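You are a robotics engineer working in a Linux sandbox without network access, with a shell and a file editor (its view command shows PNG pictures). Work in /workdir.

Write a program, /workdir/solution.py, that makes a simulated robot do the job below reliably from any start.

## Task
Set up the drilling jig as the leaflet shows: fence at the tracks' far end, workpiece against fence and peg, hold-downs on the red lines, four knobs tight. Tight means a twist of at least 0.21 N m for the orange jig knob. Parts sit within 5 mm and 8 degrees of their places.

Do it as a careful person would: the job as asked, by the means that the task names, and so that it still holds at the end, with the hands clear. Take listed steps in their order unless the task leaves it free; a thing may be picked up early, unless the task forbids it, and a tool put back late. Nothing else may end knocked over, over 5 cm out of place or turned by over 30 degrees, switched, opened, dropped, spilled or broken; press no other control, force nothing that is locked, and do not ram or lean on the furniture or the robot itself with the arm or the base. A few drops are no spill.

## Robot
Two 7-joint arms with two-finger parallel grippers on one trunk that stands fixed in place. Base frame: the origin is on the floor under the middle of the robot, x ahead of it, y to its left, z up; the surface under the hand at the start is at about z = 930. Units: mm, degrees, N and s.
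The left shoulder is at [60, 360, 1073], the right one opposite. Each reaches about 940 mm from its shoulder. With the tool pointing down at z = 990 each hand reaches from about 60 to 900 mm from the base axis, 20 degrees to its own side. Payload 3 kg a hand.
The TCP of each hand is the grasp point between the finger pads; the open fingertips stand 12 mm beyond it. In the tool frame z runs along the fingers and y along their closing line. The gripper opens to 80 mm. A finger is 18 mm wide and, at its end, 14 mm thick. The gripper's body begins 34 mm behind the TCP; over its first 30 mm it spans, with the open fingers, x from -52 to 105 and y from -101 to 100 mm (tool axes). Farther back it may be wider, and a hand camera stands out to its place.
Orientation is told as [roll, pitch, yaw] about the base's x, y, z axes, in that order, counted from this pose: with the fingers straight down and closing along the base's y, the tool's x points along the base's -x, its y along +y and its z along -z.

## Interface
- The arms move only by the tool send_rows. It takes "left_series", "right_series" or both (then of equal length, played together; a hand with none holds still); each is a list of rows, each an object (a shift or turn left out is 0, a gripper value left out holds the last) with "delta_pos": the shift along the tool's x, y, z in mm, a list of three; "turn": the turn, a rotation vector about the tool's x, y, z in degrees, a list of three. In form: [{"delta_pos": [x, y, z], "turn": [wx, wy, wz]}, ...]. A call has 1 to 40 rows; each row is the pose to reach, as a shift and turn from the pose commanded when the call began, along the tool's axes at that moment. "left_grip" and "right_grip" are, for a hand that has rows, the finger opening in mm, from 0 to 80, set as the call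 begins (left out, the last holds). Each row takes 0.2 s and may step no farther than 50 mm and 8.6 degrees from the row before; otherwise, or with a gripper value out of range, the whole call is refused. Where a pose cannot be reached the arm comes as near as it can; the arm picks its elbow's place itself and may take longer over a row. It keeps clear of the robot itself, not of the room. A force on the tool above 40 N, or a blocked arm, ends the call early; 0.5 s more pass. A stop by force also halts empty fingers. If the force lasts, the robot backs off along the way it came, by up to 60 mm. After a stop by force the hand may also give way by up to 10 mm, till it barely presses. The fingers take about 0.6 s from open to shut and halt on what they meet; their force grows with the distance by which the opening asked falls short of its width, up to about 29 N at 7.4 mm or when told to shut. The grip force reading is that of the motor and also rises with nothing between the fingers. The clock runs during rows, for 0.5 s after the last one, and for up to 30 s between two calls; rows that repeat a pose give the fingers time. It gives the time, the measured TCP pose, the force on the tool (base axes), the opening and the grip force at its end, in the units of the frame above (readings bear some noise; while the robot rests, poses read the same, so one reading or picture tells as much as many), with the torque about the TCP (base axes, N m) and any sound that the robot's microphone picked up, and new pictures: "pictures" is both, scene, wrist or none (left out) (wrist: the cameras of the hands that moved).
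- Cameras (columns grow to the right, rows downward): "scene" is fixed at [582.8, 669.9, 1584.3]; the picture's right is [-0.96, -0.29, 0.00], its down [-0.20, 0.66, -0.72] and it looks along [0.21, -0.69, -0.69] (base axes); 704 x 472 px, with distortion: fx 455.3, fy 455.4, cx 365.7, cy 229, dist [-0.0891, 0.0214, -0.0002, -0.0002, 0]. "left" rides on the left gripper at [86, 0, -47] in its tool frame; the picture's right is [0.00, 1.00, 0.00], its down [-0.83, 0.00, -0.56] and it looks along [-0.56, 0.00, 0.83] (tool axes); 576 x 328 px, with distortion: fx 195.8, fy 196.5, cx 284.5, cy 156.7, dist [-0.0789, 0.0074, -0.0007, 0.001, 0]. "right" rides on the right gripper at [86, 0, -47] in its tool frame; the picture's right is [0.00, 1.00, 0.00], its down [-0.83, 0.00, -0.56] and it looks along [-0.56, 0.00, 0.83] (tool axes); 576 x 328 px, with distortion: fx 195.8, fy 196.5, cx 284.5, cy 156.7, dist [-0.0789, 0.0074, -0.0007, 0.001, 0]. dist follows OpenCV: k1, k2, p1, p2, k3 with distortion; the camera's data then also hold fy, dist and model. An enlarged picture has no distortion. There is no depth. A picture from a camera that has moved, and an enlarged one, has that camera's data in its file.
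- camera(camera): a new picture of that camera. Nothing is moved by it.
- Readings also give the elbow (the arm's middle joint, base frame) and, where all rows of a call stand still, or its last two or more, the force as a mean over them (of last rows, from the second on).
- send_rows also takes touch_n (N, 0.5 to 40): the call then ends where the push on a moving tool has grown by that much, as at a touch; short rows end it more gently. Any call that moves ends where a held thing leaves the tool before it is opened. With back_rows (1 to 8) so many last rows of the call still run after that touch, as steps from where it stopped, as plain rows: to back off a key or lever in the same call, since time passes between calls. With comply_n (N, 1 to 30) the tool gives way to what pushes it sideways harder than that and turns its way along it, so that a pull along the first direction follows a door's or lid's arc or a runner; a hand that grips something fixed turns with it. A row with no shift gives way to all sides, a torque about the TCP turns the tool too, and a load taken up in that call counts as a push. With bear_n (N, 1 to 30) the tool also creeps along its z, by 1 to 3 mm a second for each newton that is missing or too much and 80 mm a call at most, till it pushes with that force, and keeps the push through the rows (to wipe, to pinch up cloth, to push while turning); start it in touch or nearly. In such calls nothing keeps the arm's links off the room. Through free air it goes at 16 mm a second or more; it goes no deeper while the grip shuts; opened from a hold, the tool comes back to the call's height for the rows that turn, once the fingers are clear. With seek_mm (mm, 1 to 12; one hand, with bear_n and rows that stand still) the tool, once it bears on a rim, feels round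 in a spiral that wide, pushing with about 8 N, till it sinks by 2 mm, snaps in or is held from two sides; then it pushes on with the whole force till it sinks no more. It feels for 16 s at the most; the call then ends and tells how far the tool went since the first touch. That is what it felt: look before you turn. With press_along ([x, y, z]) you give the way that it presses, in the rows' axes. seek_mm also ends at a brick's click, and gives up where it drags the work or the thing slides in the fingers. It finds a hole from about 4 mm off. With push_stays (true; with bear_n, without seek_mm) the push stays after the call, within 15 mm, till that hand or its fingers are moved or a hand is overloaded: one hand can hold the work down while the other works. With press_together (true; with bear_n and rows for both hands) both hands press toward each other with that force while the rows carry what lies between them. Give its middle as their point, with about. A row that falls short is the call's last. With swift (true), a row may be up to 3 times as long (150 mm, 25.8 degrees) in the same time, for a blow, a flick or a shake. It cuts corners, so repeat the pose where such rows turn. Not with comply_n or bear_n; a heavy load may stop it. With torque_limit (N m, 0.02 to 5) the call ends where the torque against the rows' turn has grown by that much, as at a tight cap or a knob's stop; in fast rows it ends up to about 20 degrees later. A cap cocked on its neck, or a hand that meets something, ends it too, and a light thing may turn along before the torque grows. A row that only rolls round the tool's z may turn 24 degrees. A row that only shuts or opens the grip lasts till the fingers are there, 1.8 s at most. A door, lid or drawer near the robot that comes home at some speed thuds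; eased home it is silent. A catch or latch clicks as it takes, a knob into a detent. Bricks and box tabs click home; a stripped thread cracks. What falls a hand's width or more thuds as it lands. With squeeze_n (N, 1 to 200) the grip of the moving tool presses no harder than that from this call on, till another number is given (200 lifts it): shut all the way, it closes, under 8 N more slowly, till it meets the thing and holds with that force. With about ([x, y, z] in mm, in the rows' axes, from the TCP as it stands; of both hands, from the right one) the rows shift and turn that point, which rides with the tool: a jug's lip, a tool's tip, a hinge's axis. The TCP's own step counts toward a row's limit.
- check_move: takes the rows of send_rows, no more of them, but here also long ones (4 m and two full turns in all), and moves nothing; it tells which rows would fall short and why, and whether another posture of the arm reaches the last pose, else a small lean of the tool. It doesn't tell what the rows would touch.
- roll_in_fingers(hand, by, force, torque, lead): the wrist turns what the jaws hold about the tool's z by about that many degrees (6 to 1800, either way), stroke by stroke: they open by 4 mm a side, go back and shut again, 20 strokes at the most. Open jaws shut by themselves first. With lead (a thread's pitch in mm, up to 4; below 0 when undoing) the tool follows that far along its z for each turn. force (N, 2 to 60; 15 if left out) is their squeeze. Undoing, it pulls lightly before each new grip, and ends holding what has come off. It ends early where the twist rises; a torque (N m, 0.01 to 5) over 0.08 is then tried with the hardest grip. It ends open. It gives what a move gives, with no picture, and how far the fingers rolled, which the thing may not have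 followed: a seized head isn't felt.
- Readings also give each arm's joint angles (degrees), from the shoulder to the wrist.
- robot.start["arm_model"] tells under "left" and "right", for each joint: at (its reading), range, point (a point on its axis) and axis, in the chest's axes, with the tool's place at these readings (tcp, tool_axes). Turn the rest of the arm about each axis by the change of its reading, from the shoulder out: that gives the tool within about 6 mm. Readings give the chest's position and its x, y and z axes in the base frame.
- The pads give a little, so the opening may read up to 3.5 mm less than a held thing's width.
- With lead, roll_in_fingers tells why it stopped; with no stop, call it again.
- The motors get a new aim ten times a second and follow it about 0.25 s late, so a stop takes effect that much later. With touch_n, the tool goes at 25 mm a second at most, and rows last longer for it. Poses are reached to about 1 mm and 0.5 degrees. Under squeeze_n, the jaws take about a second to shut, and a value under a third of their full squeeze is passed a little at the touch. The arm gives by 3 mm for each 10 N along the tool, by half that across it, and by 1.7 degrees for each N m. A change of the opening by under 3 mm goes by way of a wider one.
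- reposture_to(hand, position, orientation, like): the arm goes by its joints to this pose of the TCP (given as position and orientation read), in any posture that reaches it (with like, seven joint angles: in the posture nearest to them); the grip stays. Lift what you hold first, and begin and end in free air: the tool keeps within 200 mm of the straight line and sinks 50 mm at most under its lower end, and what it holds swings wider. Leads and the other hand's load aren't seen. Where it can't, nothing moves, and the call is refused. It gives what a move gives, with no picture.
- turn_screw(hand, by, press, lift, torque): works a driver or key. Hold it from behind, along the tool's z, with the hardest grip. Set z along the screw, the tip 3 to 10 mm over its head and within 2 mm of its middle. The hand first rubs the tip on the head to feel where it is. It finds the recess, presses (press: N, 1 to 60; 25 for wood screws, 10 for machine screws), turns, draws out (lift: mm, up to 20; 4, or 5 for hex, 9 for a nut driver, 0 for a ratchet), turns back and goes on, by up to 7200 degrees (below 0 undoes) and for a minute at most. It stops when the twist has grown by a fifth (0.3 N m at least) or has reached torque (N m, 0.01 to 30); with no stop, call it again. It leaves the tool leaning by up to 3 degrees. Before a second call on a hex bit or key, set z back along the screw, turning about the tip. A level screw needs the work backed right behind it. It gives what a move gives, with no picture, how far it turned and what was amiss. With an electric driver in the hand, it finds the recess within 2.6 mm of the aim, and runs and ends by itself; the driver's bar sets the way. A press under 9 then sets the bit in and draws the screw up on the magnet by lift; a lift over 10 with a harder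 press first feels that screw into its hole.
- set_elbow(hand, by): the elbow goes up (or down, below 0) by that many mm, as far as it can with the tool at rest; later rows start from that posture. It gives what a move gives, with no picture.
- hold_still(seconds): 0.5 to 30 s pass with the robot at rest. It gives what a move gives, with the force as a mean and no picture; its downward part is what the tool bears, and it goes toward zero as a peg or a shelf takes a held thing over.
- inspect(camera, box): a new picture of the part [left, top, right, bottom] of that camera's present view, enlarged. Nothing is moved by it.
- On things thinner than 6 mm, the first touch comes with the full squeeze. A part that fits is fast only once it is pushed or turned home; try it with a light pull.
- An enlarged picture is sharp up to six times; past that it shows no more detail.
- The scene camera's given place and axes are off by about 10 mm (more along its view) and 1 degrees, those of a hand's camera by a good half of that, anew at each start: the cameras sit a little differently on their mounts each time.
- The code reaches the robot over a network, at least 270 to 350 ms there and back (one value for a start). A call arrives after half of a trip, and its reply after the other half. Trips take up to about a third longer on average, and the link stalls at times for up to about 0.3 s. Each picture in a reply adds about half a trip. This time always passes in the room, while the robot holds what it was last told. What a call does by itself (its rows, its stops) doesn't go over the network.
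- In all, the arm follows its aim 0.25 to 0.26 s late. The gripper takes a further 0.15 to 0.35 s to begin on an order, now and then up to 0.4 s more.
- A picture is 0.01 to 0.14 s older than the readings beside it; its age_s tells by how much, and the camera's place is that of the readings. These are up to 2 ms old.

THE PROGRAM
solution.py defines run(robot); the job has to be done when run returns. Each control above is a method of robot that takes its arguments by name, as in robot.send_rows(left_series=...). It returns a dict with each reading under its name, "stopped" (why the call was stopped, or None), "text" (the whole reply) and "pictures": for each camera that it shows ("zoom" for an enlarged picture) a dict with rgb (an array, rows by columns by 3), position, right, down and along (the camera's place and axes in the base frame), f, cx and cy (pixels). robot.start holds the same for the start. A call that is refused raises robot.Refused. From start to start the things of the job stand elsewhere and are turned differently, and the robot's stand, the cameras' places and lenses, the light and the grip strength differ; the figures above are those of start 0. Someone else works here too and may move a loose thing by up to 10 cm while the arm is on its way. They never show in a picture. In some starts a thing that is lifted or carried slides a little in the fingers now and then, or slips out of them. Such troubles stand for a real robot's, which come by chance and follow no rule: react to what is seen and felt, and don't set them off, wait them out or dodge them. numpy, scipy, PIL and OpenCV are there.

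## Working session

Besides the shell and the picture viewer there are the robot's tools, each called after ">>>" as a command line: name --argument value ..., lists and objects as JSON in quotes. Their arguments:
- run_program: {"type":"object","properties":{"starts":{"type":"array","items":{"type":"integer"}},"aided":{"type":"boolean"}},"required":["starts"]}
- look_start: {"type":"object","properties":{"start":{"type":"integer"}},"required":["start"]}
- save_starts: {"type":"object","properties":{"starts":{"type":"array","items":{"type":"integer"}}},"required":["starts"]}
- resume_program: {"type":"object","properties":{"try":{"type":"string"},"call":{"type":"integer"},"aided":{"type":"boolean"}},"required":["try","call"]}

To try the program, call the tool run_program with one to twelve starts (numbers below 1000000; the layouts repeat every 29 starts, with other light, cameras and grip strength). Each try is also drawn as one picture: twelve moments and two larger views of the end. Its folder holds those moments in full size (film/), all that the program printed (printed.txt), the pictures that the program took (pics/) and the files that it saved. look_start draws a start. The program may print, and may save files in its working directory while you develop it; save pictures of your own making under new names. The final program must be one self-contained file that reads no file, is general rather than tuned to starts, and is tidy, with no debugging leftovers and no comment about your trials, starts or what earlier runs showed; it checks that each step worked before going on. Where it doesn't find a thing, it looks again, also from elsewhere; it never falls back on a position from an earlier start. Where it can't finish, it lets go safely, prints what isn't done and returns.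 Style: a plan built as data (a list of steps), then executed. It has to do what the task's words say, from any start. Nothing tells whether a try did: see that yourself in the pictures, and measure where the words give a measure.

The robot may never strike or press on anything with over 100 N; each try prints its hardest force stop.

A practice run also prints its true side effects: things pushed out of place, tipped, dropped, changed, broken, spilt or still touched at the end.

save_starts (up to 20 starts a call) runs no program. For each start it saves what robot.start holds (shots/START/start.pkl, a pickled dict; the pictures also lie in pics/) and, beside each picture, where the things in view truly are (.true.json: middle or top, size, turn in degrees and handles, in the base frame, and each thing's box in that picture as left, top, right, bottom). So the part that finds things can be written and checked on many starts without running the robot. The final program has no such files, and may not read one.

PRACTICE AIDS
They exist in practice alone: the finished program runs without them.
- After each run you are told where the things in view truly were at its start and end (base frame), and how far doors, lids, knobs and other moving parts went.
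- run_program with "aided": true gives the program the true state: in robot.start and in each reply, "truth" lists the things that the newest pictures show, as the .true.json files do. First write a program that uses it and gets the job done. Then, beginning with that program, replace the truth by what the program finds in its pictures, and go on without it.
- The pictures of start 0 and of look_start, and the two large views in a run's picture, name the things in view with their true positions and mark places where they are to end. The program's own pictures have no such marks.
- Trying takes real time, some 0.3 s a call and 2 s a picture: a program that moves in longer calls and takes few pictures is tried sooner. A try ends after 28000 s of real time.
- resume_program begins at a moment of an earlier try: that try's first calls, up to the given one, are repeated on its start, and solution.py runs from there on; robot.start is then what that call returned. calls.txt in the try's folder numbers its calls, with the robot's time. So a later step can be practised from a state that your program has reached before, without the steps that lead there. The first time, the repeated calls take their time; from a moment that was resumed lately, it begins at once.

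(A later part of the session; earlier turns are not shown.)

```bash
cd /workdir; cat src/h_skills.py src/i_run.py
```

```text
# ---------------------------------------------------------------- taking and setting down

NUDGES = [(0, 0), (0, 0), (1.3, 0), (-1.3, 0), (0, 1.3), (0, -1.3), (1.8, 1.8), (-1.8, -1.8), (1.8, -1.8), (-1.8, 1.8)]


def close_on(hand, tool, width):
    """Lower the open fingers round something and shut them."""
    if hand.slide(tool, 4, touch_n=5):
        raise Trouble('the fingers met something on the way down')
    hand.settle(tool, 1)
    hand.set_fingers(0)
    if abs(hand.gap + 1 - width) > 3.2:
        hand.set_fingers(width + PLAY)
        raise Trouble('the fingers did not find the part')


def pick(cell, thing, move):
    hand = move.hand
    cell.go(hand, shift(HOVER * Z) @ move.start @ move.grip, move.width + PLAY)
    cell.confirm(thing, hand)
    close_on(hand, squared_up(thing) @ move.grip, move.width)
    x, _, z, _, pitch, _ = difference(hand.at, squared_up(thing) @ move.grip)
    hand.source = hand.at
    hand.load, hand.held = thing, shift(x, 0, z) @ turn(pitch * Y) @ inverse(move.grip)


def release(hand, width):
    thing, thing.pose, thing.views = hand.load, hand.at @ hand.held, []
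    hand.load = None
    hand.set_fingers(width + PLAY)


def line_up(cell, hand, goal):
    """Bring the load to a pose in free air, allowing for how it now sits in the fingers."""
    above = shift(8 * Z) @ goal @ inverse(hand.held)
    if distance(hand.aim, above)[0] > 20:
        cell.go(hand, hand.within_reach(above))
    cell.check_load(hand)
    tool = goal @ inverse(hand.held)
    if not np.isfinite(cell.ground().crowding(tool[None], np.array([hand.gap]))[0] + hand.strain(shift(-5 * Z) @ tool)):
        raise Trouble(f'the {hand.load.kind} has slid too far in the fingers')
    hand.slide(tool, 4)
    hand.settle(tool)


def lower(hand, depth, touch):
    """Feel the load down by up to depth mm and a little more; gives how much of the depth is left."""
    start = hand.at[2, 3]
    hand.slide(shift(-(depth + 3) * Z) @ hand.aim, 1, touch_n=touch)
    return hand.at[2, 3] - start + depth


def set_down(cell, hand, goal, width):
    line_up(cell, hand, shift(4 * Z) @ goal)
    lower(hand, 4, 2.5)
    release(hand, width)


def put_back(cell, hand):
    """Set the load down where it was taken from."""
    tool = squared_up(hand.load) @ inverse(hand.held)
    if not np.isfinite(hand.costs(cell.ground(), tool[None], hand.gap + PLAY)[0]):
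        tool = hand.source
    cell.go(hand, hand.within_reach(shift(15 * Z) @ tool))
    lower(hand, 13, 2.5)
    release(hand, hand.gap)


def slip_over(cell, hand, goal, rise, touch):
    """Lower the load into or over its place, feeling round if it stands on a rim."""
    for nudge in NUDGES:
        line_up(cell, hand, shift(*nudge, rise) @ goal)
        left = lower(hand, rise, touch)
        if left < 2.5:
            return
        hand.slide(shift((rise - left + 4) * Z) @ hand.aim, 4)
    raise Trouble(f'the {hand.load.kind} does not go down into its place')


def push(cell, thing, point, way, travel, to_stop, twists=(0, 90, 180, 270)):
    """Push a thing with the shut fingertips, from a point at its foot; by travel mm, or on till it stops."""
    ground, whole, options = cell.ground(thing), cell.ground(), []
    aside, top = np.cross(Z, way), apply(thing.pose, thing.shape.corners)[:, 2].max()
    for twist, forward, sideways, rise in grid(twists, (10, 20, 30, 40), span(30, 15), (2.6, 7, 12)):
        tool = turn(sideways * way - forward * aside) @ turn((heading(way) + twist) * Z) @ DOWN
        tips = apply(tool, FINGERS)
        tips[:, 2] += rise - tips[:, 2].min()
        lead = (tips[tips[:, 2] < top - point[2]] @ way).max() - 1
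        tool = shift(point - lead * way + (rise - apply(tool, FINGERS)[:, 2].min()) * Z) @ tool
        path = np.array([shift(along * way) @ tool for along in np.linspace(-9, travel + 2, 6)])
        for hand in cell.hands.values():
            cost = hand.costs(ground, path, 0).max() + hand.costs(whole, path[:1], 0)[0] / 4
            options.append((cost + rise / 3 + 2 * (distance(hand.aim, hand.rest)[0] < 30), hand, tool))
    cost, hand, tool = min(options, key=lambda option: option[0])
    if not np.isfinite(cost):
        raise Trouble(f'there is no room to push the {thing.kind}')
    start = shift(-9 * way) @ tool
    cell.go(hand, hand.within_reach(shift(12 * Z) @ start), 0)
    if hand.slide(start, 3, touch_n=4):
        raise Trouble('the fingers met something on the way down')
    hand.settle(start, 1.2)
    if not hand.slide(shift((travel - 4) * way) @ tool, 4, touch_n=5):
        hand.slide(shift((travel + 3 * to_stop) * way) @ tool, .5, touch_n=2.5)
    thing.pose = shift(max((place_of(hand.at) - place_of(tool)) @ way, 0) * way) @ thing.pose
    hand.slide(shift(4 * (Z - way)) @ hand.aim, 3)


# ---------------------------------------------------------------- the jobs

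class Job:
    """How one kind of part goes into the jig: where to, how it is seated, and what finishes it."""
    rise = 0    # how high over its seat the part comes in
    touch = 4   # the push at which lowering stops

    def __init__(self, cell, step):
        self.cell, self.step = cell, step

    @property
    def thing(self):
        return self.cell.fitted[self.step.name]

    @property
    def target(self):
        return self.cell.table @ shift(self.step.place) @ turn(self.step.yaw * Z)

    @property
    def error(self):
        """How far the part's foot is from its place, in the table's axes."""
        return place_of(inverse(self.cell.table) @ self.thing.pose) - self.step.place

    def aim(self):
        """Measure what the part goes onto."""
        for name in self.step.over:
            self.cell.measure(self.cell.fitted[name])
        if not self.step.over:
            self.cell.refit_table(self.cell.view_of(place_of(self.goals()[0]) * (1, 1, 0) + self.cell.table[2, 3] * Z, 200))

    def check(self):
        if not self.cell.measure(self.thing):
            self.cell.forget(self.thing)
            raise Trouble('it is not where it was put')

    def over_bolts(self):
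        """The target, moved to where its bolts really stand."""
        tips = np.array([place_of(self.cell.fitted[name].pose) for name in self.step.over])
        yaw = (heading(tips[-1] - tips[0]) - heading(self.target[:, 1]) + 90) % 180 - 90 if len(tips) > 1 else 0
        return shift((tips.mean(0) - place_of(self.target)) * (1, 1, 0)) @ self.target @ turn(yaw * Z)

    def goals(self):
        return [self.over_bolts() @ turn(yaw * Z) for yaw in (0, 180)]

    def efforts(self, ground, poses):
        return handling(self.step.kind).efforts(self.cell.hands.values(), ground, poses, self.rise)

    def seats(self, ground):
        return self.goals(), self.efforts(ground, self.goals())

    def seat(self, hand, goal):
        slip_over(self.cell, hand, goal, self.rise, self.touch)

    def finish(self):
        self.check()
        askew = (heading(self.thing.pose[:, 0]) - heading(self.target[:, 0]) + 90) % 180 - 90
        if np.linalg.norm(self.error[:2]) > 4 or (abs(askew) > 5 and self.step.kind != 'peg'):
            self.cell.fitted.pop(self.step.name)
            raise Trouble('it sits off its place')


class PegJob(Job):
    rise, touch = PEG_DEPTH + 3, 6

    def goals(self):
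        ends = np.eye(4), turn(180 * X, about=KINDS['peg'].shape.middle)
        return [self.target @ turn(yaw * Z) @ end for yaw in range(0, 360, 30) for end in ends]

    def finish(self):
        self.thing.pose = self.target
        super().finish()


class BoltJob(Job):
    """The head is fed into the track's open end, let go, and pushed along."""
    rise = 10
    OUTSIDE, INSIDE = TRACK_ENTRY - BOLT_HEAD - 5, -90

    def goals(self):
        entry = self.cell.table @ shift(self.OUTSIDE, self.step.place[1], TRACK_FLOOR + 2.5)
        return [entry @ turn(yaw * Z) for yaw in (0, 180)]

    def seats(self, ground):
        goals, way = self.goals(), self.cell.table[:3, 0]
        inside = [shift((self.INSIDE - self.OUTSIDE) * way - 2.5 * Z) @ goal for goal in goals]
        blocked = ground.above(apply(goals[0], KINDS['bolt'].shape.corners), 2).min() < 1
        return goals, np.maximum(self.efforts(ground, goals), self.efforts(ground, inside)) + (np.inf if blocked else 0)

    def seat(self, hand, goal):
        way, aside = self.cell.table[:3, :2].T
        for nudge in (0, 0, 1.2, -1.2, 2.4, -2.4):
            line_up(self.cell, hand, shift(nudge * aside) @ goal)
            outside = hand.aim
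            hand.slide(shift((self.INSIDE - self.OUTSIDE) * way) @ outside, 1.5, touch_n=6)
            if (place_of(hand.at) - place_of(outside)) @ way > 2 * BOLT_HEAD + 3:
                lower(hand, 2.5, 2)
                return
            hand.slide(outside, 3)
        raise Trouble('the bolt does not enter the track')

    def finish(self):
        at_end = self.step.place[0] == FAR_END
        for _ in range(5):
            self.check()
            ahead = -self.error[0]
            if abs(ahead) < 1.5:
                return
            way = np.sign(ahead) * self.cell.table[:3, 0]
            point = place_of(self.thing.pose) - 3.9 * way - TRACK_FLOOR * Z
            push(self.cell, self.thing, point, way, abs(ahead), at_end, (0, 180))
        raise Trouble('the bolt does not slide to its place')


class FenceJob(Job):
    rise, touch = BOLT_LENGTH + TRACK_FLOOR + 4, 2.5


class WorkJob(Job):
    """Set down with room for the fingers, then pushed against the fence and the peg."""
    rise = 4

    def goals(self):
        return [self.target @ shift(-34, -3, 0) @ turn(yaw * Z) for yaw in (0, 180)]

    def finish(self):
        for _ in range(4):
            self.check()
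            corners = apply(inverse(self.target) @ self.thing.pose, self.thing.shape.corners)
            fence = apply(inverse(self.target), place_of(self.cell.fitted[self.step.against].pose)[None])[0, 0] - 25
            to_fence, to_peg = fence - corners[:, 0].min() - 56, -65 - corners[:, 1].min()
            if max(to_fence, to_peg) < .9:
                return
            way, aside = self.target[:3, :2].T
            if to_fence > .9:
                middle = apply(self.target, corners.mean(0)[None] * (1, 1, 0))[0]
                push(self.cell, self.thing, middle - 28 * way, way, fence - corners[:, 0].mean() - 28, True)
            push(self.cell, self.thing, apply(self.target, np.array([[6, corners[:, 1].min(), 0]]))[0], aside, to_peg, True)
        raise Trouble('the workpiece does not lie against fence and peg')


class HoldDownJob(Job):
    rise = BOLT_LENGTH + TRACK_FLOOR - 20 + 4

    def goals(self):
        return [self.over_bolts()]


class KnobJob(Job):
    """Started on its bolt by the hand that brings it, then turned down stroke by stroke."""
    rise = 10

    def goals(self):
        return [self.over_bolts() @ turn(-yaw * Z) for yaw in range(0, 360, 15)]

    def turning(self, efforts, stroke):
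        """The efforts of turning clockwise by stroke degrees from each goal."""
        return np.max([np.roll(efforts, -k, 0) for k in range(stroke // 15 + 1)], 0)

    def seats(self, ground):
        return self.goals(), self.turning(self.efforts(ground, self.goals()), 120)

    def wind(self, hand, degrees, step, lead=PITCH, **options):
        """Turn the hand clockwise round the bolt, sinking with the thread."""
        axis, angles = place_of(self.over_bolts()), np.linspace(0, degrees, int(np.ceil(abs(degrees) / step)) + 1)
        return hand.follow([shift(-lead * angle / 360 * Z) @ turn(-angle * Z, axis) @ hand.aim for angle in angles], **options)


# ---------------------------------------------------------------- the plan

@dataclass
class Step:
    name: str
    kind: str
    place: tuple        # the part's foot in the table's frame
    yaw: float = 0
    over: tuple = ()    # the bolts that it goes over
    against: str = ''


PLAN = [
    Step('stop peg', 'peg', (*PEG_HOLE, -PEG_DEPTH)),
    Step('left fence bolt', 'bolt', (FAR_END, TRACK_Y, TRACK_FLOOR)),
    Step('right fence bolt', 'bolt', (FAR_END, -TRACK_Y, TRACK_FLOOR)),
    Step('fence', 'fence', (FAR_END, 0, 0), over=('left fence bolt', 'right fence bolt')),
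    Step('left fence knob', 'knob', (FAR_END, TRACK_Y, CLAMP_HEIGHT), over=('left fence bolt',)),
    Step('right fence knob', 'knob', (FAR_END, -TRACK_Y, CLAMP_HEIGHT), over=('right fence bolt',)),
    Step('left clamp bolt', 'bolt', (RED_LINE, TRACK_Y, TRACK_FLOOR)),
    Step('right clamp bolt', 'bolt', (RED_LINE, -TRACK_Y, TRACK_FLOOR)),
    Step('workpiece', 'work', (32.5, .3, 0), against='fence'),
    Step('left hold-down', 'hold', (RED_LINE, TRACK_Y, 0), -90, over=('left clamp bolt',)),
    Step('right hold-down', 'hold', (RED_LINE, -TRACK_Y, 0), 90, over=('right clamp bolt',)),
    Step('left clamp knob', 'knob', (RED_LINE, TRACK_Y, CLAMP_HEIGHT), over=('left clamp bolt',)),
    Step('right clamp knob', 'knob', (RED_LINE, -TRACK_Y, CLAMP_HEIGHT), over=('right clamp bolt',))]
ATTEMPTS = 8
JOBS = dict(peg=PegJob, bolt=BoltJob, fence=FenceJob, work=WorkJob, hold=HoldDownJob, knob=KnobJob)


def choose(cell, job):
    """The loose part to bring in and the first move for it: one that lies on the table, else the easiest."""
    def rank(thing):
        direct = moves(cell, thing, job.seats, 0)
        return not cell.on_table(thing), direct[0].cost if direct else np.inf

    for thing in sorted(cell.loose(job.step.kind), key=rank):
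        for move in moves(cell, thing, job.seats, 3)[:1]:
            return thing, move
    raise Trouble(f'there is no {job.step.kind} that can be taken')


def bring_in(cell, job):
    """Take a part and seat it in the jig, with new grips on the way where needed."""
    job.aim()
    thing, move = choose(cell, job)
    for _ in range(6):
        if not cell.relocate(thing, move.hand, move.start @ move.grip):
            raise Trouble(f'the {thing.kind} is no longer where it lay')
        options = moves(cell, thing, job.seats, 3)
        move = next((move for move in options if move.hand.can_take([move.start @ move.grip, move.goal @ move.grip])), None)
        if move is None:
            raise Trouble(f'the {thing.kind} cannot be taken')
        pick(cell, thing, move)
        if move.final:
            job.seat(move.hand, move.goal)
            release(move.hand, move.width)
            cell.fitted[job.step.name] = thing
            return
        set_down(cell, move.hand, move.goal, move.width)
        move = next(iter(moves(cell, thing, job.seats, 3)), move)
    raise Trouble(f'the {thing.kind} does not come to lie as needed')


def carry_out(cell, step):
    job = JOBS[step.kind](cell, step)
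    if step.name not in cell.fitted:
        bring_in(cell, job)
    job.finish()


def empty_hands(cell):
    for hand in cell.hands.values():
        if hand.load and hand.gap > 3:
            try:
                put_back(cell, hand)
            except Trouble as trouble:
                print(f'putting back: {trouble}')
        if hand.load:
            hand.load.pose = shift((place_of(hand.source) + place_of(hand.at)) / 2)
            cell.forget(hand.load)
            hand.load = None


def recover(cell):
    """Empty the hands and look for what has gone missing."""
    empty_hands(cell)
    cell.survey([kind for kind in KINDS if cell.missing(kind)], cell.last_lost)


def persist(cell, name, action):
    """Do something till it works."""
    for attempt in range(ATTEMPTS):
        try:
            if attempt:
                recover(cell)
            return action()
        except Trouble as trouble:
            print(f'{name}: {trouble}')
    raise Trouble(f'{name} failed {ATTEMPTS} times')
```

```bash
cd /workdir; cat dev/build.py dev/hooks.py dev/rp.py dev/lg.sh dev/t14.py dev/truth.py; ls dev dev/tails 2>/dev/null; cat dev/tails/*.py 2>/dev/null; nproc; free -g
```

```text
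import sys,glob
s=''.join(open(f).read() for f in sorted(glob.glob('/workdir/src/[a-z]_*.py')))
if len(sys.argv)>1:
    s+=open('/workdir/dev/hooks.py').read()+'\n'+open(f'/workdir/dev/tails/{sys.argv[1]}.py').read()
    for kv in sys.argv[2:]: s+='\n'+kv+'\n'
compile(s,'solution.py','exec'); open('/workdir/solution.py','w').write(s); print(len(s.splitlines()),'lines')


# ---- DEV HOOKS
import pickle, time, traceback, copy, os
np.set_printoptions(precision=2, suppress=True, linewidth=200)
NM={'stop peg':'peg','walnut jig fence':'fence','cherry workpiece':'work','hold-down arm':'hold','track bolt':'bolt','orange jig knob':'knob','drill table':'table'}
class Rec:
    """Records the calls."""
    def __init__(s, robot, n=0):
        s.robot, s.start, s.Refused, s.n, s.clock, s.truth = robot, robot.start, robot.Refused, n, 0, []
        s.f = open('replies.pkl', 'wb'); pickle.dump(('start', {}, robot.start), s.f); s.log = open('log.txt', 'w'); s.t0=time.time()
    def say(s, *a):
        print(f'[{s.n} {s.clock:.0f}s]', *a, file=s.log, flush=True)
    def __getattr__(s, name):
        if name.startswith('__'): raise AttributeError(name)
        def call(**k):
            try: r = getattr(s.robot, name)(**k)
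            except s.Refused as e:
                s.say('REFUSED', name, e); pickle.dump((name, k, str(e)), s.f); s.n += 1; raise
            s.n += 1; s.clock = r.get('clock', s.clock); s.last = r
            if 'truth' in r: s.truth = r['truth']['things'] if isinstance(r['truth'], dict) else r['truth']
            q = dict(r); q['pictures'] = {c: {**p, 'rgb': None} for c, p in r.get('pictures', {}).items()}
            pickle.dump((name, k, q), s.f); s.f.flush()
            if name == 'send_rows':
                h = 'left' if 'left_series' in k else 'right'
                o = {a: b for a, b in k.items() if 'series' not in a}
                s.say(' ', h[0], len(k[h + '_series']), o or '', r[h + '_position'], r[h + '_orientation'], 'F', r[h + '_force'], 'M', r[h + '_moment'], 'g', r[h + '_finger_gap'], 'q', [round(v) for v in r[h+'_joint angles']], (r['stopped'] or '').replace('the force on the tool changed by as much as was asked','TOUCH').split('; the commanded')[0][:170], r.get('sound', ''))
            elif name in ('set_elbow', 'reposture_to'): s.say('  ', name, k['hand'], r[k['hand']+'_position'], r[k['hand']+'_elbow'], [round(v) for v in r[k['hand']+'_joint angles']], r['stopped'], r['text'][:100].replace(chr(10),' '))
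            elif name == 'check_move' and 'fall short' in r['text']: s.say('  check', r['text'][:200])
            return r
        return call
R = None
def err(kind, pose):
    c = apply(pose, KINDS[kind].shape.middle[None])[0] if kind != 'table' else place_of(pose) - 18 * Z
    t = [t for t in R.truth if NM.get(t['name']) == kind]
    out = f'{c.round(1)} yaw {heading(pose[:,0]):.1f} tilt {np.degrees(np.arccos(np.clip(pose[2,2],-1,1))):.1f}'
    if t:
        t = min(t, key=lambda t: np.linalg.norm(c - t['centre'])); out += f" ERR {(c - t['centre']).round(1)} true yaw {t['yaw']} tilt {t['tilt']}"
    return out
def hook(owner, name, after):
    f = getattr(owner, name) if owner else globals()[name]
    def g(*a, **k):
        r = f(*a, **k); after(r, *a, **k); return r
    if owner: setattr(owner, name, g)
    else: globals()[name] = g
_vi = View.__init__
def _view_init(s, picture, hand):
    _vi(s, picture, hand); s.n = R.n if R else 0
View.__init__ = _view_init
def _vstate(s):
    d = dict(s.__dict__); d['maps'] = {}; d['light'] = (s.light - 12).astype(np.uint8); d['colour'] = None; return d
def _vset(s, d):
    s.__dict__.update(d); s.light = s.light.astype(np.float32) + 12; s.colour = np.log(s.light) @ OPPONENTS
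def dump(cell, name):
    def vw(v): return dict(_vstate(v), hand=v.hand.side, gripper=None, gap=0)
    hands = {k: {a: b for a, b in h.__dict__.items() if a not in ('robot', 'load')} for k, h in cell.hands.items()}
    things = [(t.kind, t.pose, [vw(v) for v in t.views], t.score) for t in cell.things]
    fitted = {k: cell.things.index(t) for k, t in cell.fitted.items()}
    pickle.dump(dict(n=R.n, hands=hands, things=things, fitted=fitted, table=cell.table, board=cell.board[1]), open(name, 'wb'))
def restore(robot, name):
    D = pickle.load(open(name, 'rb')); cell = Cell.__new__(Cell); cell.hands = {}
    for k, d in D['hands'].items():
        h = cell.hands[k] = Hand.__new__(Hand); h.__dict__.update(d); h.robot = robot; h.load = None
    def vw(d):
        v = View.__new__(View); _vset(v, d); v.hand = cell.hands[d['hand']]; v.gripper = gripper_shape(80); return v
    cell.things = [Thing(k, p, [vw(v) for v in vs], s) for k, p, vs, s in D['things']]
    cell.fitted = {k: cell.things[i] for k, i in D['fitted'].items()}
    cell.last_lost = None; cell.table = D['board']; cell.anchor_board(); cell.table = D['table']
    return cell, D['n']
hook(None, 'locate', lambda r, kind, views, *a: R and R.say('locate', kind, [v.n for v in views], f'{r[1]:.2f}', r[0] is not None and err(kind, r[0])))
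hook(Cell, 'find_table', lambda r, c: R.say('table', err('table', c.table)))
hook(Cell, 'feel_table', lambda r, c, h: R.say('felt', r))
hook(None, 'calibrate', lambda r, *a: R.say('calibrate', err('table', r[0]), np.array(r[1])))
hook(Cell, 'refit_table', lambda r, c, v: R.say('refit', v.n, err('table', c.table)))
hook(Cell, 'relocate', lambda r, c, t, *a, **k: R.say('relocate', r, t.kind, f'{t.score:.2f}', err(t.kind, t.pose)))
hook(Cell, 'measure', lambda r, c, t: R.say('measure', r, t.kind, t.views and t.views[0].n, f'{t.score:.2f}', err(t.kind, t.pose), 'rel', place_of(inverse(c.table) @ t.pose)))
_cl = Cell.check_load
def _check_load(c, h):
    before = h.held; R.say('load before', h.load.kind, err(h.load.kind, h.at @ before)); r = _cl(c, h)
    R.say('load', h.load.kind, np.array(r), 'slid', difference(before, h.held), err(h.load.kind, h.at @ h.held)); return r
Cell.check_load = _check_load
hook(Cell, 'confirm', lambda r, c, t, h: R.say('confirm', t.kind, err(t.kind, t.pose)))
_pick = pick
def pick(cell, thing, m):
    R.say('PICK', thing.kind, m.hand.name, f'cost {m.cost:.1f} lean {lean_of(m.start@m.grip):.0f}>{lean_of(m.goal@m.grip):.0f} final {m.final} tcp', place_of(m.grip)); _pick(cell, thing, m)
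hook(None, 'lower', lambda r, *a: R.say('lower left', round(r, 2)))
hook(None, 'release', lambda r, *a: R.say('released'))
_push = push
def push(cell, thing, point, way, travel, *a):
    R.say('PUSH', thing.kind, way, round(travel, 1)); _push(cell, thing, point, way, travel, *a)
_ti = Trouble.__init__
def _tinit(s, *a):
    _ti(s, *a); R and R.say('TROUBLE', *a)
Trouble.__init__ = _tinit
"""Offline access to a recorded run."""
import sys,glob,pickle,os,numpy as np
from PIL import Image
src=''.join(open(f).read() for f in sorted(glob.glob('/workdir/src/[a-z]_*.py')))+open('/workdir/dev/hooks.py').read()
open('/workdir/dev/_all.py','w').write(src)
exec(compile(src,'/workdir/dev/_all.py','exec'))
class Run:
    class Refused(Exception): pass
    def __init__(s,name):
        s.dir=f'/workdir/runs/{name}'; f=open(s.dir+'/replies.pkl','rb'); s.calls=[]
        while True:
            try: s.calls.append(pickle.load(f))
            except EOFError: break
        s.start=s.calls[0][2]; s.n0=s.start.get('n0',0); z=sorted(glob.glob(s.dir+'/pics/*_zoom.png'),key=lambda f:int(os.path.basename(f).split('_')[0]))
        ins=[i for i,c in enumerate(s.calls) if c[0]=='inspect' and not isinstance(c[2],str)]
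        s.files=dict(zip(ins,z)) if not s.n0 else dict(zip(ins[::-1],z[::-1])); s.n=s.n0; s.clock=0; s.truth=[]; s.quiet=False
    def reply(s,n):
        i=n-s.n0; name,k,r=s.calls[i]
        if i in s.files: r=dict(r,pictures=dict(zoom=dict(r['pictures']['zoom'],rgb=np.array(Image.open(s.files[i]).convert('RGB')))))
        return name,k,r
    def rgb(s,n): return s.reply(n)[2]['pictures']['zoom']['rgb']
    def truth_at(s,n):
        for i in range(n-s.n0,-1,-1):
            r=s.calls[i][2]
            if isinstance(r,dict) and 'truth' in r: return r['truth']['things'] if isinstance(r['truth'],dict) else r['truth']
        return []
    def view(s,n,cell):
        name,k,r=s.reply(n); h=[h for h in cell.hands.values() if h.name==k['camera']][0]
        for i in range(n-s.n0,-1,-1):
            if isinstance(s.calls[i][2],dict) and h.name+'_position' in s.calls[i][2]: h.read(s.calls[i][2]); break
        v=View(r['pictures']['zoom'],h); v.n=n; v.rgb=r['pictures']['zoom']['rgb']; v.box=k['box']; s.truth=s.truth_at(n); return v
    def say(s,*a):
        if not s.quiet: print(f'[{s.n}]',*a)
    def __getattr__(s,name):
        if name.startswith('__'): raise AttributeError(name)
        def call(**k):
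            s.n+=1; nm,kk,r=s.reply(s.n); assert nm==name,(s.n,nm,name)
            if isinstance(r,str): raise s.Refused(r)
            s.truth=s.truth_at(s.n); return r
        return call
def use(name,state=None):
    global R
    R=Run(name)
    if state is None: return R
    cell,R.n=restore(R,f'{R.dir}/{state}.pkl'); return R,cell
def draw(v,items,k=1,others=(),text=''):
    im=cv2.resize((v.light-12).astype(np.uint8),None,fx=k,fy=k,interpolation=cv2.INTER_CUBIC)
    for sh,p in items:
        o=v.outline(sh,p,others)
        for u,w,t in zip(o.pixels,o.weight,o.tones): cv2.circle(im,tuple((((u+.5)*k-.5)*16).round().astype(int).tolist()),16,(0,255,0) if t else (255,255,0),-1,cv2.LINE_AA,4)
    cv2.putText(im,text,(4,16),0,.55,(255,0,255),2)
    return im
def mont(ims,cols,out='/workdir/pics/a.png',k=1):
    ims=[cv2.resize(i,None,fx=k,fy=k,interpolation=cv2.INTER_AREA) if k!=1 else i for i in ims]
    w=max(i.shape[1] for i in ims); h=max(i.shape[0] for i in ims); M=np.zeros((h*((len(ims)+cols-1)//cols),w*cols,3),np.uint8)
    for j,i in enumerate(ims): M[j//cols*h:j//cols*h+i.shape[0],j%cols*w:j%cols*w+i.shape[1]]=i if i.ndim==3 else i[...,None]
    Image.fromarray(M).save(out)
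if __name__=='__main__':
    r=Run(sys.argv[1]); ims=[]
    for n in sys.argv[3:]:
        im=r.rgb(int(n)).copy(); cv2.putText(im,n,(4,16),0,.6,(255,0,255),2); ims.append(im)
    mont(ims,int(sys.argv[2]),k=1 if int(sys.argv[2])<3 else .8)
#!/bin/bash
# lg.sh RUN 'from pattern' [lines] [width]
sed -n "/$2/,\$p" /workdir/runs/$1/log.txt | sed 's/ M \[[^]]*\]//; s/ q \[[^]]*\]//; s/left_grip/g/; s/right_grip/g/; s/ (left hand)//; s/ (right hand)//; s/ true yaw / ty /' | grep -v "^\[[0-9]* [0-9]*s\]   [lr] 1  \[" | cut -c1-${4:-190} | head -${3:-60}
"""plan offline: all steps with ideal placement"""
import rp,sys,time
from rp import *
def desc(m,cell):
    a,b=m.hand.settings(m.start@m.grip),m.hand.settings(m.goal@m.grip)
    return f"{m.hand.name[0]} c{m.cost:.0f} L{lean_of(m.start@m.grip):.0f}>{lean_of(m.goal@m.grip):.0f}"+('' if m.final else f" stage(T{np.degrees(np.arccos(np.clip(m.goal[2,2],-1,1))):.0f})")
for n in sys.argv[1:]:
    r,cell=use(n,'state0'); r.quiet=True; out=[]; t0=time.time()
    for step in PLAN:
        job=JOBS[step.kind](cell,step); o=[]
        try:
            thing,m=choose(cell,job)
            for k in range(6):
                o.append(desc(m,cell)); thing.pose=m.goal
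                if m.final: break
                m=moves(cell,thing,job.seats,3)[0]
        except (Trouble,IndexError) as e:
            o.append('FAIL '+str(e)); thing=(cell.loose(step.kind) or [Thing(step.kind,None,[],1)])[0]
        thing.pose=job.target; cell.fitted[step.name]=thing
        out.append(step.kind+': '+' , '.join(o))
    print(n,round(time.time()-t0),' | '.join(out),flush=True)
import json,glob,numpy as np
def truth(s):
    th={}
    for f in glob.glob(f'/workdir/shots/{s}/pics/*.true.json'):
        for t in json.load(open(f))['things']:
            th[(t['name'],tuple(t['centre']))]=t
    return list(th.values())
if __name__=='__main__':
    ab={'stop peg':'P','walnut jig fence':'F','cherry workpiece':'W','hold-down arm':'H','track bolt':'B','orange jig knob':'K'}
    for s in range(29):
        T=truth(s); tb=[t for t in T if t['name']=='drill table'][0]['centre']
        out=[]
        for k in ab:
            for t in T:
                if t['name']==k:
                    c=t['centre']; out.append(f"{ab[k]}({c[0]-tb[0]:.0f},{c[1]-tb[1]:.0f},{c[2]:.0f} y{t['yaw']:.0f}"+(f" T{t['tilt']}" if t['tilt'] else '')+')')
        print(s,tb[:2],' '.join(out))
dev:
_all.py
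build.py
cal0.npy
cal0.py
cal1.py
cal2.py
cal3.py
fing.py
gather.py
hooks.py
lg.sh
lib0.py
mont.py
mounts.pkl
mounts_fix.pkl
off.py
res_bolt.pkl
res_fence.pkl
res_hold.pkl
res_knob.pkl
res_peg.pkl
res_work.pkl
rp.py
t1.py
t10.py
t11.py
t12.py
t13.py
t14.py
t15.py
t16.py
t2.py
t3.py
t4.py
t5.py
t6.py
t7.py
t8.py
t9.py
tails
tri.py
truth.py

dev/tails:
knob1.py
steps.py
survey.py
def kz():
    t=[t for t in R.truth if t['name']=='orange jig knob' and t['centre'][2]>1000]
    return [(x['centre'],x['yaw'],x['tilt']) for x in t]
def seat(self, hand, goal):
    line_up(self.cell, hand, shift(self.rise * Z) @ goal)
    R.say('MARK above'); dump(self.cell,'above.pkl')
    lower(hand, 4, 2.5)
    for k in range(4):
        self.wind(hand, 30, 8)
        hand.look(); R.say('turned', 30*(k+1), kz())
        low = hand.aim
        hand.follow([shift(1.5*Z) @ low]*3); hand.look(); R.say('pulled', hand.force, kz())
        hand.follow([low]*2)
    for k in range(18):
        self.wind(hand, -120, 24, 0, gap=44, swift=True)
        t = self.wind(hand, 120, 20 if k < 12 else 4, gap=0, torque_limit=.12, swift=True)
        hand.look(); R.say('stroke', k, hand.moment, hand.force, kz())
        if t: break
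KnobJob.seat = seat
KnobJob.finish = lambda s: None
FROM, FIRST, LAST = None, 0, 13
def run(robot):
    global R
    R = Rec(robot); done = []
    try:
        if FROM:
            cell, R.n = restore(R, f'/workdir/runs/{FROM}/state{FIRST}.pkl')
        else:
            cell = Cell(R); cell.find_table(); cell.calibrate_cameras(); cell.survey(); dump(cell, 'state0.pkl')
        for k in range(FIRST, LAST):
            R.say('=== STEP', k, PLAN[k].name)
            persist(cell, PLAN[k].name, lambda: carry_out(cell, PLAN[k])); dump(cell, f'state{k+1}.pkl'); done.append((k + 1, R.n, round(R.clock)))
    except Exception:
        R.say(traceback.format_exc()); print(traceback.format_exc()[-250:])
    print(done, round(time.time()-R.t0))
FROM, FIRST, LAST = None, 0, 13
def run(robot):
    global R
    R = Rec(robot); done = []
    try:
        if FROM:
            cell, R.n = restore(R, f'/workdir/runs/{FROM}/state{FIRST}.pkl')
        else:
            cell = Cell(R); cell.find_table(); cell.calibrate_cameras(); cell.survey(); dump(cell, 'state0.pkl')
        for k in range(FIRST, LAST):
            R.say('=== STEP', k, PLAN[k].name)
            persist(cell, PLAN[k].name, lambda: carry_out(cell, PLAN[k])); dump(cell, f'state{k+1}.pkl'); done.append((k + 1, R.n, round(R.clock)))
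    except Exception:
        R.say(traceback.format_exc()); print(traceback.format_exc()[-250:])
    print(done, round(time.time()-R.t0))
def run(robot):
    global R
    R = Rec(robot)
    try:
        cell = Cell(R); cell.find_table(); cell.calibrate_cameras(); t=R.clock; dump(cell,'cal.pkl'); cell.survey(); dump(cell, 'state0.pkl')
        print('missing', {k: cell.missing(k) for k in KINDS if cell.missing(k)}, round(t), round(R.clock), R.n, round(time.time()-R.t0), 'min score', min(round(t.score,2) for t in cell.things))
    except Exception:
        print(traceback.format_exc()[-900:])
2
               total        used        free      shared  buff/cache   available
Mem:               3           0           3           0           0           3
Swap:              0           0           0
```

```bash
cd /workdir; ls pics | head -80; ls runs/017_start2 runs/017_start3 runs/014_start5; du -sh runs shots pics; bash dev/lg.sh 017_start2 'STEP 3' 110 200
```

```text
a.png
b.png
bolt.png
fence.png
hold.png
knob.png
m0.png
m12.png
m18.png
m6.png
peg.png
work.png
runs/014_start5:
cal.pkl
calls.txt
film.png
log.txt
printed.txt
replies.pkl
solution.py
state0.pkl

runs/017_start2:
above.pkl
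calls.txt
film.png
log.txt
printed.txt
replies.pkl
solution.py
state0.pkl
state1.pkl
state2.pkl
state3.pkl
state4.pkl

runs/017_start3:
calls.txt
film.png
log.txt
printed.txt
replies.pkl
solution.py
state0.pkl
state1.pkl
614M	runs
87M	shots
19M	pics
[153 309s] === STEP 3 fence
[154 316s]   r 23 {'g': 80.0} [760.6, 60.2, 1068.6] [0.2, 30.0, 150.2] F [-0.5, 0.5, -1.1] g 79.8  
[156 316s] refit 156 [710.1 -60.8 960.1] yaw 0.2 tilt 0.1 ERR [ 0.1 -0.8  0.1] ty -90.0 tilt 0
[156 316s] measure True bolt 155 0.48 [794.1  39.7 991.8] yaw 0.4 tilt 0.3 ERR [-0.9 -0.3 -0.2] ty -90.0 tilt 0 rel [ 84.15 100.25 -10.12]
[157 320s]   r 8 {'g': 80.0} [776.4, -147.4, 1077.0] [0.0, 15.0, 150.0] F [0.0, -0.1, 0.2] g 79.8  
[158 322s]    set_elbow right [776.5, -147.4, 1076.6] [288.6, -298.2, 1300.1] [12, 32, 10, 76, -18, 64, -124] None clock: 322.1 left_position: [399.2, 420.3, 1118.8] left_orientation: [-0.1, 0.1, -0.1
[160 322s] refit 160 [709.8 -59.7 960.1] yaw 0.1 tilt 0.1 ERR [-0.2  0.3  0.1] ty -90.0 tilt 0
[160 322s] measure True bolt 159 0.70 [ 794.3 -158.7  991.3] yaw 177.5 tilt 0.1 ERR [-0.7  1.3 -0.7] ty 90.0 tilt 0 rel [ 84.38 -99.15 -10.72]
[161 327s]   r 11 {'g': 80.0} [721.9, 154.3, 1053.9] [-0.1, 29.9, 178.7] F [-0.5, 0.2, 0.9] g 79.8  
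[162 327s] locate fence [162] 0.78 [759.2 156.7 958. ] yaw 88.8 tilt 0.0 ERR [-0.8 -0.3  0. ] ty 179.0 tilt 0
[162 327s] locate fence [162, 42] 0.69 [759.4 157.  958. ] yaw 88.8 tilt 0.0 ERR [-0.6 -0.   0. ] ty 179.0 tilt 0
[164 327s] relocate True fence 0.78 [758.9 157.  958. ] yaw 88.8 tilt 0.0 ERR [-1.1 -0.   0. ] ty 179.0 tilt 0
[165 327s] PICK fence right cost 7.8 lean 20>20 final True tcp [ 0.   42.39 28.58]
[166 337s]   r 27 {'g': 62.0} [717.2, 156.0, 999.8] [0.3, -20.0, -1.5] F [0.2, 0.0, -0.9] g 62.0  
[167 337s] confirm fence [759.3 156.8 958. ] yaw 88.6 tilt 0.0 ERR [-0.7 -0.2  0. ] ty 179.0 tilt 0
[168 340s]   r 8 {'touch_n': 5} [716.6, 156.4, 970.4] [0.2, -20.0, -1.4] F [0.0, 0.3, 0.2] g 62.0  
[170 343s]   r 1 {'g': 0.0} [717.0, 157.2, 971.0] [-0.3, -19.7, -1.2] F [-0.1, -0.8, 0.3] g 49.8  
[171 348s]   r 16  [794.8, -101.4, 1058.4] [0.2, -19.3, 89.8] F [0.8, 0.3, -2.9] g 49.8  
[171 348s] load before fence [ 794.9  -59.2 1045.1] yaw 179.9 tilt 0.4 ERR [-0.1 -0.2  0.1] ty -90.0 tilt 1
[172 348s] load fence [0.44 0.53] slid [ 0.08  1.    0.75  0.08 -0.08 -0.01] [ 794.8  -60.2 1045.9] yaw 179.9 tilt 0.5 ERR [-0.2 -1.2  0.9] ty -90.0 tilt 1
[173 350s]   r 3  [795.4, -99.6, 1050.1] [0.2, -19.3, 89.8] F [0.5, 0.2, -3.0] g 49.8  
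[177 355s]   r 40 {'touch_n': 2.5} [794.2, -99.9, 1045.7] [0.1, -19.8, 90.4] F [1.1, -1.1, -2.0] g 49.8 stopped in row 6: TOUCH 
[177 355s] lower left 39.4
[178 356s]   r 2  [793.8, -99.9, 1052.8] [0.1, -19.8, 90.4] F [0.8, 0.6, -4.3] g 49.8  
[178 356s] load before fence [ 793.4  -58.6 1040.6] yaw -179.6 tilt 0.2 ERR [ 0.4 -1.6  0.6] ty -90.0 tilt 0
[179 356s] load fence [0.53 0.53] slid [ 0.05  0.01 -0.02  0.03 -0.03  0.  ] [ 793.4  -58.6 1040.6] yaw -179.6 tilt 0.2 ERR [ 0.4 -1.6  0.6] ty -90.0 tilt 0
[180 358s]   r 2  [794.0, -100.4, 1049.1] [0.0, -19.6, 89.9] F [-0.1, 0.3, -3.1] g 49.8  
[184 364s]   r 40 {'touch_n': 2.5} [794.9, -100.9, 1042.1] [-0.3, -20.2, 90.6] F [0.2, 0.9, -3.1] g 49.8 stopped in row 9: TOUCH 
[184 364s] lower left 35.4
[185 366s]   r 3  [793.9, -101.0, 1054.0] [-0.3, -19.9, 90.1] F [-0.2, 0.1, -3.6] g 49.8  
[185 366s] load before fence [ 793.9  -59.7 1041.9] yaw 180.0 tilt 0.2 ERR [-0.1 -1.7 -0.1] ty -90.0 tilt 1
[186 366s] load fence [0.15 0.53] slid [-0.04 -0.8   0.76 -1.1   0.07  0.08] [ 793.9  -59.2 1042.6] yaw -179.9 tilt 1.2 ERR [-0.1 -1.2  0.6] ty -90.0 tilt 1
[187 368s]   r 2  [794.6, -101.2, 1048.4] [0.3, -18.5, 89.9] F [0.0, -0.7, -3.2] g 49.8  
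[191 373s]   r 40 {'touch_n': 2.5} [796.6, -99.4, 1045.9] [0.0, -18.7, 90.0] F [-0.6, 0.4, -2.0] g 49.8 stopped in row 5: TOUCH 
[191 373s] lower left 39.4
[192 374s]   r 2  [796.2, -99.8, 1053.1] [0.0, -18.7, 90.0] F [0.5, 0.2, -2.9] g 49.8  
[192 374s] load before fence [ 796.1  -58.2 1040.9] yaw -179.9 tilt 0.0 ERR [ 0.1 -1.2  0.9] ty -90.0 tilt 0
[193 374s] load fence [0.53 0.54] slid [ 0.04  0.    0.01  0.   -0.    0.05] [ 796.1  -58.2 1040.9] yaw -179.9 tilt 0.0 ERR [ 0.1 -1.2  0.9] ty -90.0 tilt 0
[194 376s]   r 2  [792.8, -99.7, 1049.6] [-0.1, -18.7, 90.0] F [-0.2, -0.3, -2.7] g 49.8  
[197 381s]   r 40 {'touch_n': 2.5} [792.9, -101.8, 1043.2] [0.0, -18.8, 90.3] F [-0.4, 0.6, -4.2] g 49.8 stopped in row 7: TOUCH 
[197 381s] lower left 37.5
[198 382s]   r 3  [792.7, -100.6, 1052.1] [0.0, -18.7, 90.3] F [-0.7, 0.4, -3.4] g 49.8  
[198 382s] load before fence [ 792.4  -59.  1039.9] yaw -179.6 tilt 0.0 ERR [-0.6 -1.  -0.1] ty -90.0 tilt 1
[199 382s] load fence [0.31 0.56] slid [-0.04 -0.62  0.82 -1.13  0.03 -0.03] [ 792.4  -58.7 1040.7] yaw -179.6 tilt 1.1 ERR [-0.6 -0.7  0.7] ty -90.0 tilt 1
[200 384s]   r 2  [794.0, -98.3, 1048.6] [0.3, -17.3, 90.2] F [-0.9, 0.3, -3.0] g 49.8  
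[204 390s]   r 40 {'touch_n': 2.5} [794.3, -99.7, 1045.8] [0.4, -17.5, 89.7] F [0.6, -0.3, -2.4] g 49.8 stopped in row 6: TOUCH 
[204 390s] lower left 39.1
[205 391s]   r 2  [794.4, -99.2, 1053.2] [0.4, -17.4, 89.7] F [0.2, 0.1, -3.3] g 49.8  
[205 391s] load before fence [ 794.4  -57.6 1040.9] yaw 179.9 tilt 0.4 ERR [ 0.4 -0.6  0.9] ty -90.0 tilt 0
[206 391s] load fence [0.56 0.56] slid [-0.02 -0.01  0.01 -0.01  0.01 -0.02] [ 794.4  -57.6 1040.9] yaw 179.9 tilt 0.4 ERR [ 0.4 -0.6  0.9] ty -90.0 tilt 0
[207 393s]   r 2  [794.1, -101.0, 1048.1] [-0.1, -17.3, 90.3] F [-0.5, 0.5, -3.4] g 49.8  
[209 403s]   r 40 {'touch_n': 2.5} [794.5, -102.8, 1009.7] [0.0, -17.6, 90.3] F [-0.2, 0.1, -2.3] g 49.8  
[210 405s]   r 6 {'touch_n': 2.5} [794.2, -101.9, 1007.1] [0.0, -17.6, 90.3] F [-0.3, 0.1, -2.0] g 49.8 stopped in row 4: TOUCH 
[210 405s] lower left 0.8
[211 406s]   r 1 {'g': 62.0} [794.2, -101.9, 1007.1] [0.0, -17.6, 90.3] F [-0.4, 0.0, -0.2] g 62.0  
[211 406s] released
[212 408s]   r 2  [794.2, -101.9, 1029.8] [0.0, -17.6, 90.2] F [0.5, 0.4, 1.0] g 62.0  
[213 411s]   r 10 {'g': 80.0} [781.9, -54.8, 1096.0] [-0.1, 14.8, 150.2] F [-0.7, 0.5, -0.6] g 80.1  
[215 411s] refit 215 [709.8 -60.7 960.1] yaw 0.2 tilt 0.1 ERR [-0.2 -0.7  0.1] ty -90.0 tilt 0
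[215 411s] measure True fence 214 0.59 [794.4 -59.4 994.9] yaw -179.5 tilt 0.0 ERR [ 0.4 -0.4  0.9] ty -90.0 tilt 0 rel [84.6   1.08  0.92]
[215 411s] === STEP 4 left fence knob
[216 414s]   r 6 {'g': 80.0} [758.7, 59.5, 1066.8] [0.0, 29.9, 149.9] F [-0.4, 0.8, -0.2] g 80.1  
[218 414s] refit 218 [709.8 -59.9 960.1] yaw 0.1 tilt 0.1 ERR [-0.2  0.1  0.1] ty -90.0 tilt 0
[218 414s] measure True bolt 217 0.96 [794.   40.6 991.8] yaw 0.4 tilt 0.3 ERR [-1.   0.6 -0.2] ty -90.0 tilt 0 rel [ 84.23 100.37 -10.12]
[219 426s]   r 15 {'g': 80.0} [761.2, -364.7, 1023.6] [0.1, 14.8, 66.1] F [0.1, -0.4, -0.4] g 80.1  
[220 426s] locate knob [220] 0.88 [ 754.2 -384.9  953.2] yaw 35.7 tilt 0.0 ERR [0.2 0.1 0.2] ty -144.0 tilt 0
[220 426s] locate knob [220, 49] 0.78 [ 754.  -384.6  953.1] yaw 35.8 tilt 0.0 ERR [0.  0.4 0.1] ty -144.0 tilt 0
[220 426s] relocate True knob 0.88 [ 754.  -384.6  953.1] yaw 35.8 tilt 0.0 ERR [0.  0.4 0.1] ty -144.0 tilt 0
[221 426s] PICK knob right cost 16.6 lean 0>0 final False tcp [-0.  -0.  18.5]
[222 435s]   r 5 {'g': 42.8} [753.3, -386.0, 990.6] [-0.1, 0.1, 65.5] F [-0.4, 0.7, -0.6] g 42.9  
[223 435s] confirm knob [ 754.1 -384.8  953.1] yaw 35.8 tilt 0.0 ERR [0.1 0.2 0.1] ty -144.0 tilt 0
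[224 438s]   r 8 {'touch_n': 5} [753.4, -385.7, 960.2] [-0.1, 0.1, 65.5] F [0.2, -0.2, -0.1] g 42.9  
[226 441s]   r 1 {'g': 0.0} [753.8, -384.6, 960.5] [0.1, -0.2, 65.9] F [-0.4, -0.4, -0.4] g 29.6  
[227 444s]   r 12  [639.5, -58.8, 1007.6] [0.3, -0.1, 90.0] F [0.8, -0.6, -0.4] g 29.6  
[227 444s] load before knob [ 639.5  -58.9 1000.2] yaw 60.0 tilt 0.3 ERR [0.5 0.1 0.2] ty -120.0 tilt 0
[228 444s] load knob [0.86 0.88] slid [ 0.12  0.11  0.18  0.09 -0.2   0.  ] [ 639.4  -58.8 1000.3] yaw 60.0 tilt 0.3 ERR [-0.6  0.2  0.3] ty -120.0 tilt 0
[229 446s]   r 3  [640.2, -59.2, 1000.6] [0.2, -0.1, 90.0] F [-0.2, 0.4, -0.3] g 29.6  
[231 449s]   r 8 {'touch_n': 2.5} [640.2, -60.1, 996.6] [0.1, 0.2, 90.3] F [-0.1, 0.8, 0.1] g 29.6 stopped in row 6: TOUCH 
[231 449s] lower left 0.7
[232 451s]   r 1 {'g': 42.8} [640.2, -60.1, 996.7] [0.1, 0.2, 90.3] F [-0.6, -0.4, 0.5] g 42.5  
[232 451s] released
[233 456s]   r 16  [399.1, -420.1, 1119.3] [0.1, -0.2, -0.1] F [-0.6, -0.8, -1.1] g 42.5  
[234 460s]   l 18 {'g': 80.0} [640.8, -63.7, 1056.1] [0.0, 0.4, -29.8] F [0.3, 0.0, -0.7] g 79.8  
[235 460s] locate knob [235] 0.88 [640.1 -60.2 989. ] yaw 60.2 tilt 0.0 ERR [ 0.1 -0.2  0. ] ty -120.0 tilt 0
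[235 460s] relocate True knob 0.88 [640.1 -60.2 989. ] yaw 60.2 tilt 0.0 ERR [ 0.1 -0.2  0. ] ty -120.0 tilt 0
[236 460s] PICK knob left cost 4.6 lean 20>20 final True tcp [ 0.    2.39 22.08]
[237 464s]   l 5 {'g': 42.8} [635.8, -58.8, 1029.6] [-0.2, -20.1, -29.7] F [0.7, -0.1, 0.0] g 42.8  
[238 464s] confirm knob [640.2 -60.3 989.1] yaw 60.2 tilt 0.0 ERR [ 0.2 -0.3  0.1] ty -120.0 tilt 0
[239 468s]   l 8 {'touch_n': 5} [636.0, -60.3, 1000.0] [-0.2, -20.1, -29.7] F [0.2, -0.6, 0.1] g 42.8  
[241 470s]   l 1 {'g': 0.0} [637.8, -59.2, 999.9] [0.2, -19.8, -29.8] F [0.3, -0.6, -0.4] g 29.4  
[242 474s]   l 11  [791.7, 40.2, 1048.6] [0.3, -19.9, 30.0] F [-0.3, -0.3, -0.3] g 29.4  
[242 474s] load before knob [ 794.    41.6 1037.8] yaw 120.1 tilt 0.3 ERR [-0.   0.6 -0.2] ty -60.0 tilt 0
[243 474s] load knob [0.58 0.6 ] slid [-0.21 -0.03  0.18 -0.12  0.04 -0.01] [ 794.1   41.4 1037.9] yaw 120.1 tilt 0.3 ERR [ 0.1  0.4 -0.1] ty -60.0 tilt 0
[244 476s]   l 3  [790.4, 39.5, 1040.8] [0.3, -19.9, 29.9] F [0.3, 0.2, 0.9] g 29.4  
[245 477s] MARK above
[246 479s]   l 7 {'touch_n': 2.5} [791.8, 39.1, 1037.8] [0.4, -19.4, 29.9] F [0.3, 0.0, 0.9] g 29.4 stopped in row 6: TOUCH 
[246 479s] lower left 0.7
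[247 481s]   l 5  [791.4, 40.0, 1037.8] [0.1, -19.6, 0.2] F [0.2, -0.6, -0.2] g 29.4  
[248 481s] turned 30 [([794.0, 40.0, 1027.0], -90.0, 0)]
[249 483s]   l 3  [791.4, 39.9, 1038.5] [0.2, -19.5, 0.3] F [-0.8, 0.5, -4.1] g 29.4  
[250 483s] pulled [-0.8  0.5 -4.1] [([794.0, 40.0, 1027.0], -90.0, 0)]
[251 485s]   l 2  [790.6, 39.9, 1038.5] [0.2, -19.7, 0.3] F [0.7, -0.2, -0.8] g 29.4  
[252 487s]   l 5  [791.1, 41.0, 1038.0] [0.2, -19.7, -30.3] F [-0.2, -1.4, 0.4] g 29.4  
[253 487s] turned 60 [([793.0, 40.0, 1027.0], -120.0, 0)]
[254 489s]   l 3  [791.9, 40.9, 1038.2] [0.2, -19.5, -30.2] F [-0.8, -1.3, -2.0] g 29.4  
[255 489s] pulled [-0.8 -1.3 -2. ] [([794.0, 40.0, 1027.0], -120.0, 0)]
[256 491s]   l 2  [791.8, 41.1, 1038.2] [0.2, -19.7, -30.1] F [-0.4, -2.1, -1.1] g 29.4  
[257 492s]   l 5  [792.1, 42.6, 1037.8] [0.1, -19.9, -59.8] F [0.2, -2.0, 0.1] g 29.4  
[258 492s] turned 90 [([793.0, 40.0, 1027.0], -150.0, 0)]
[259 495s]   l 3  [791.8, 42.6, 1038.1] [0.2, -20.0, -59.7] F [0.6, -2.3, -0.4] g 29.4  
```

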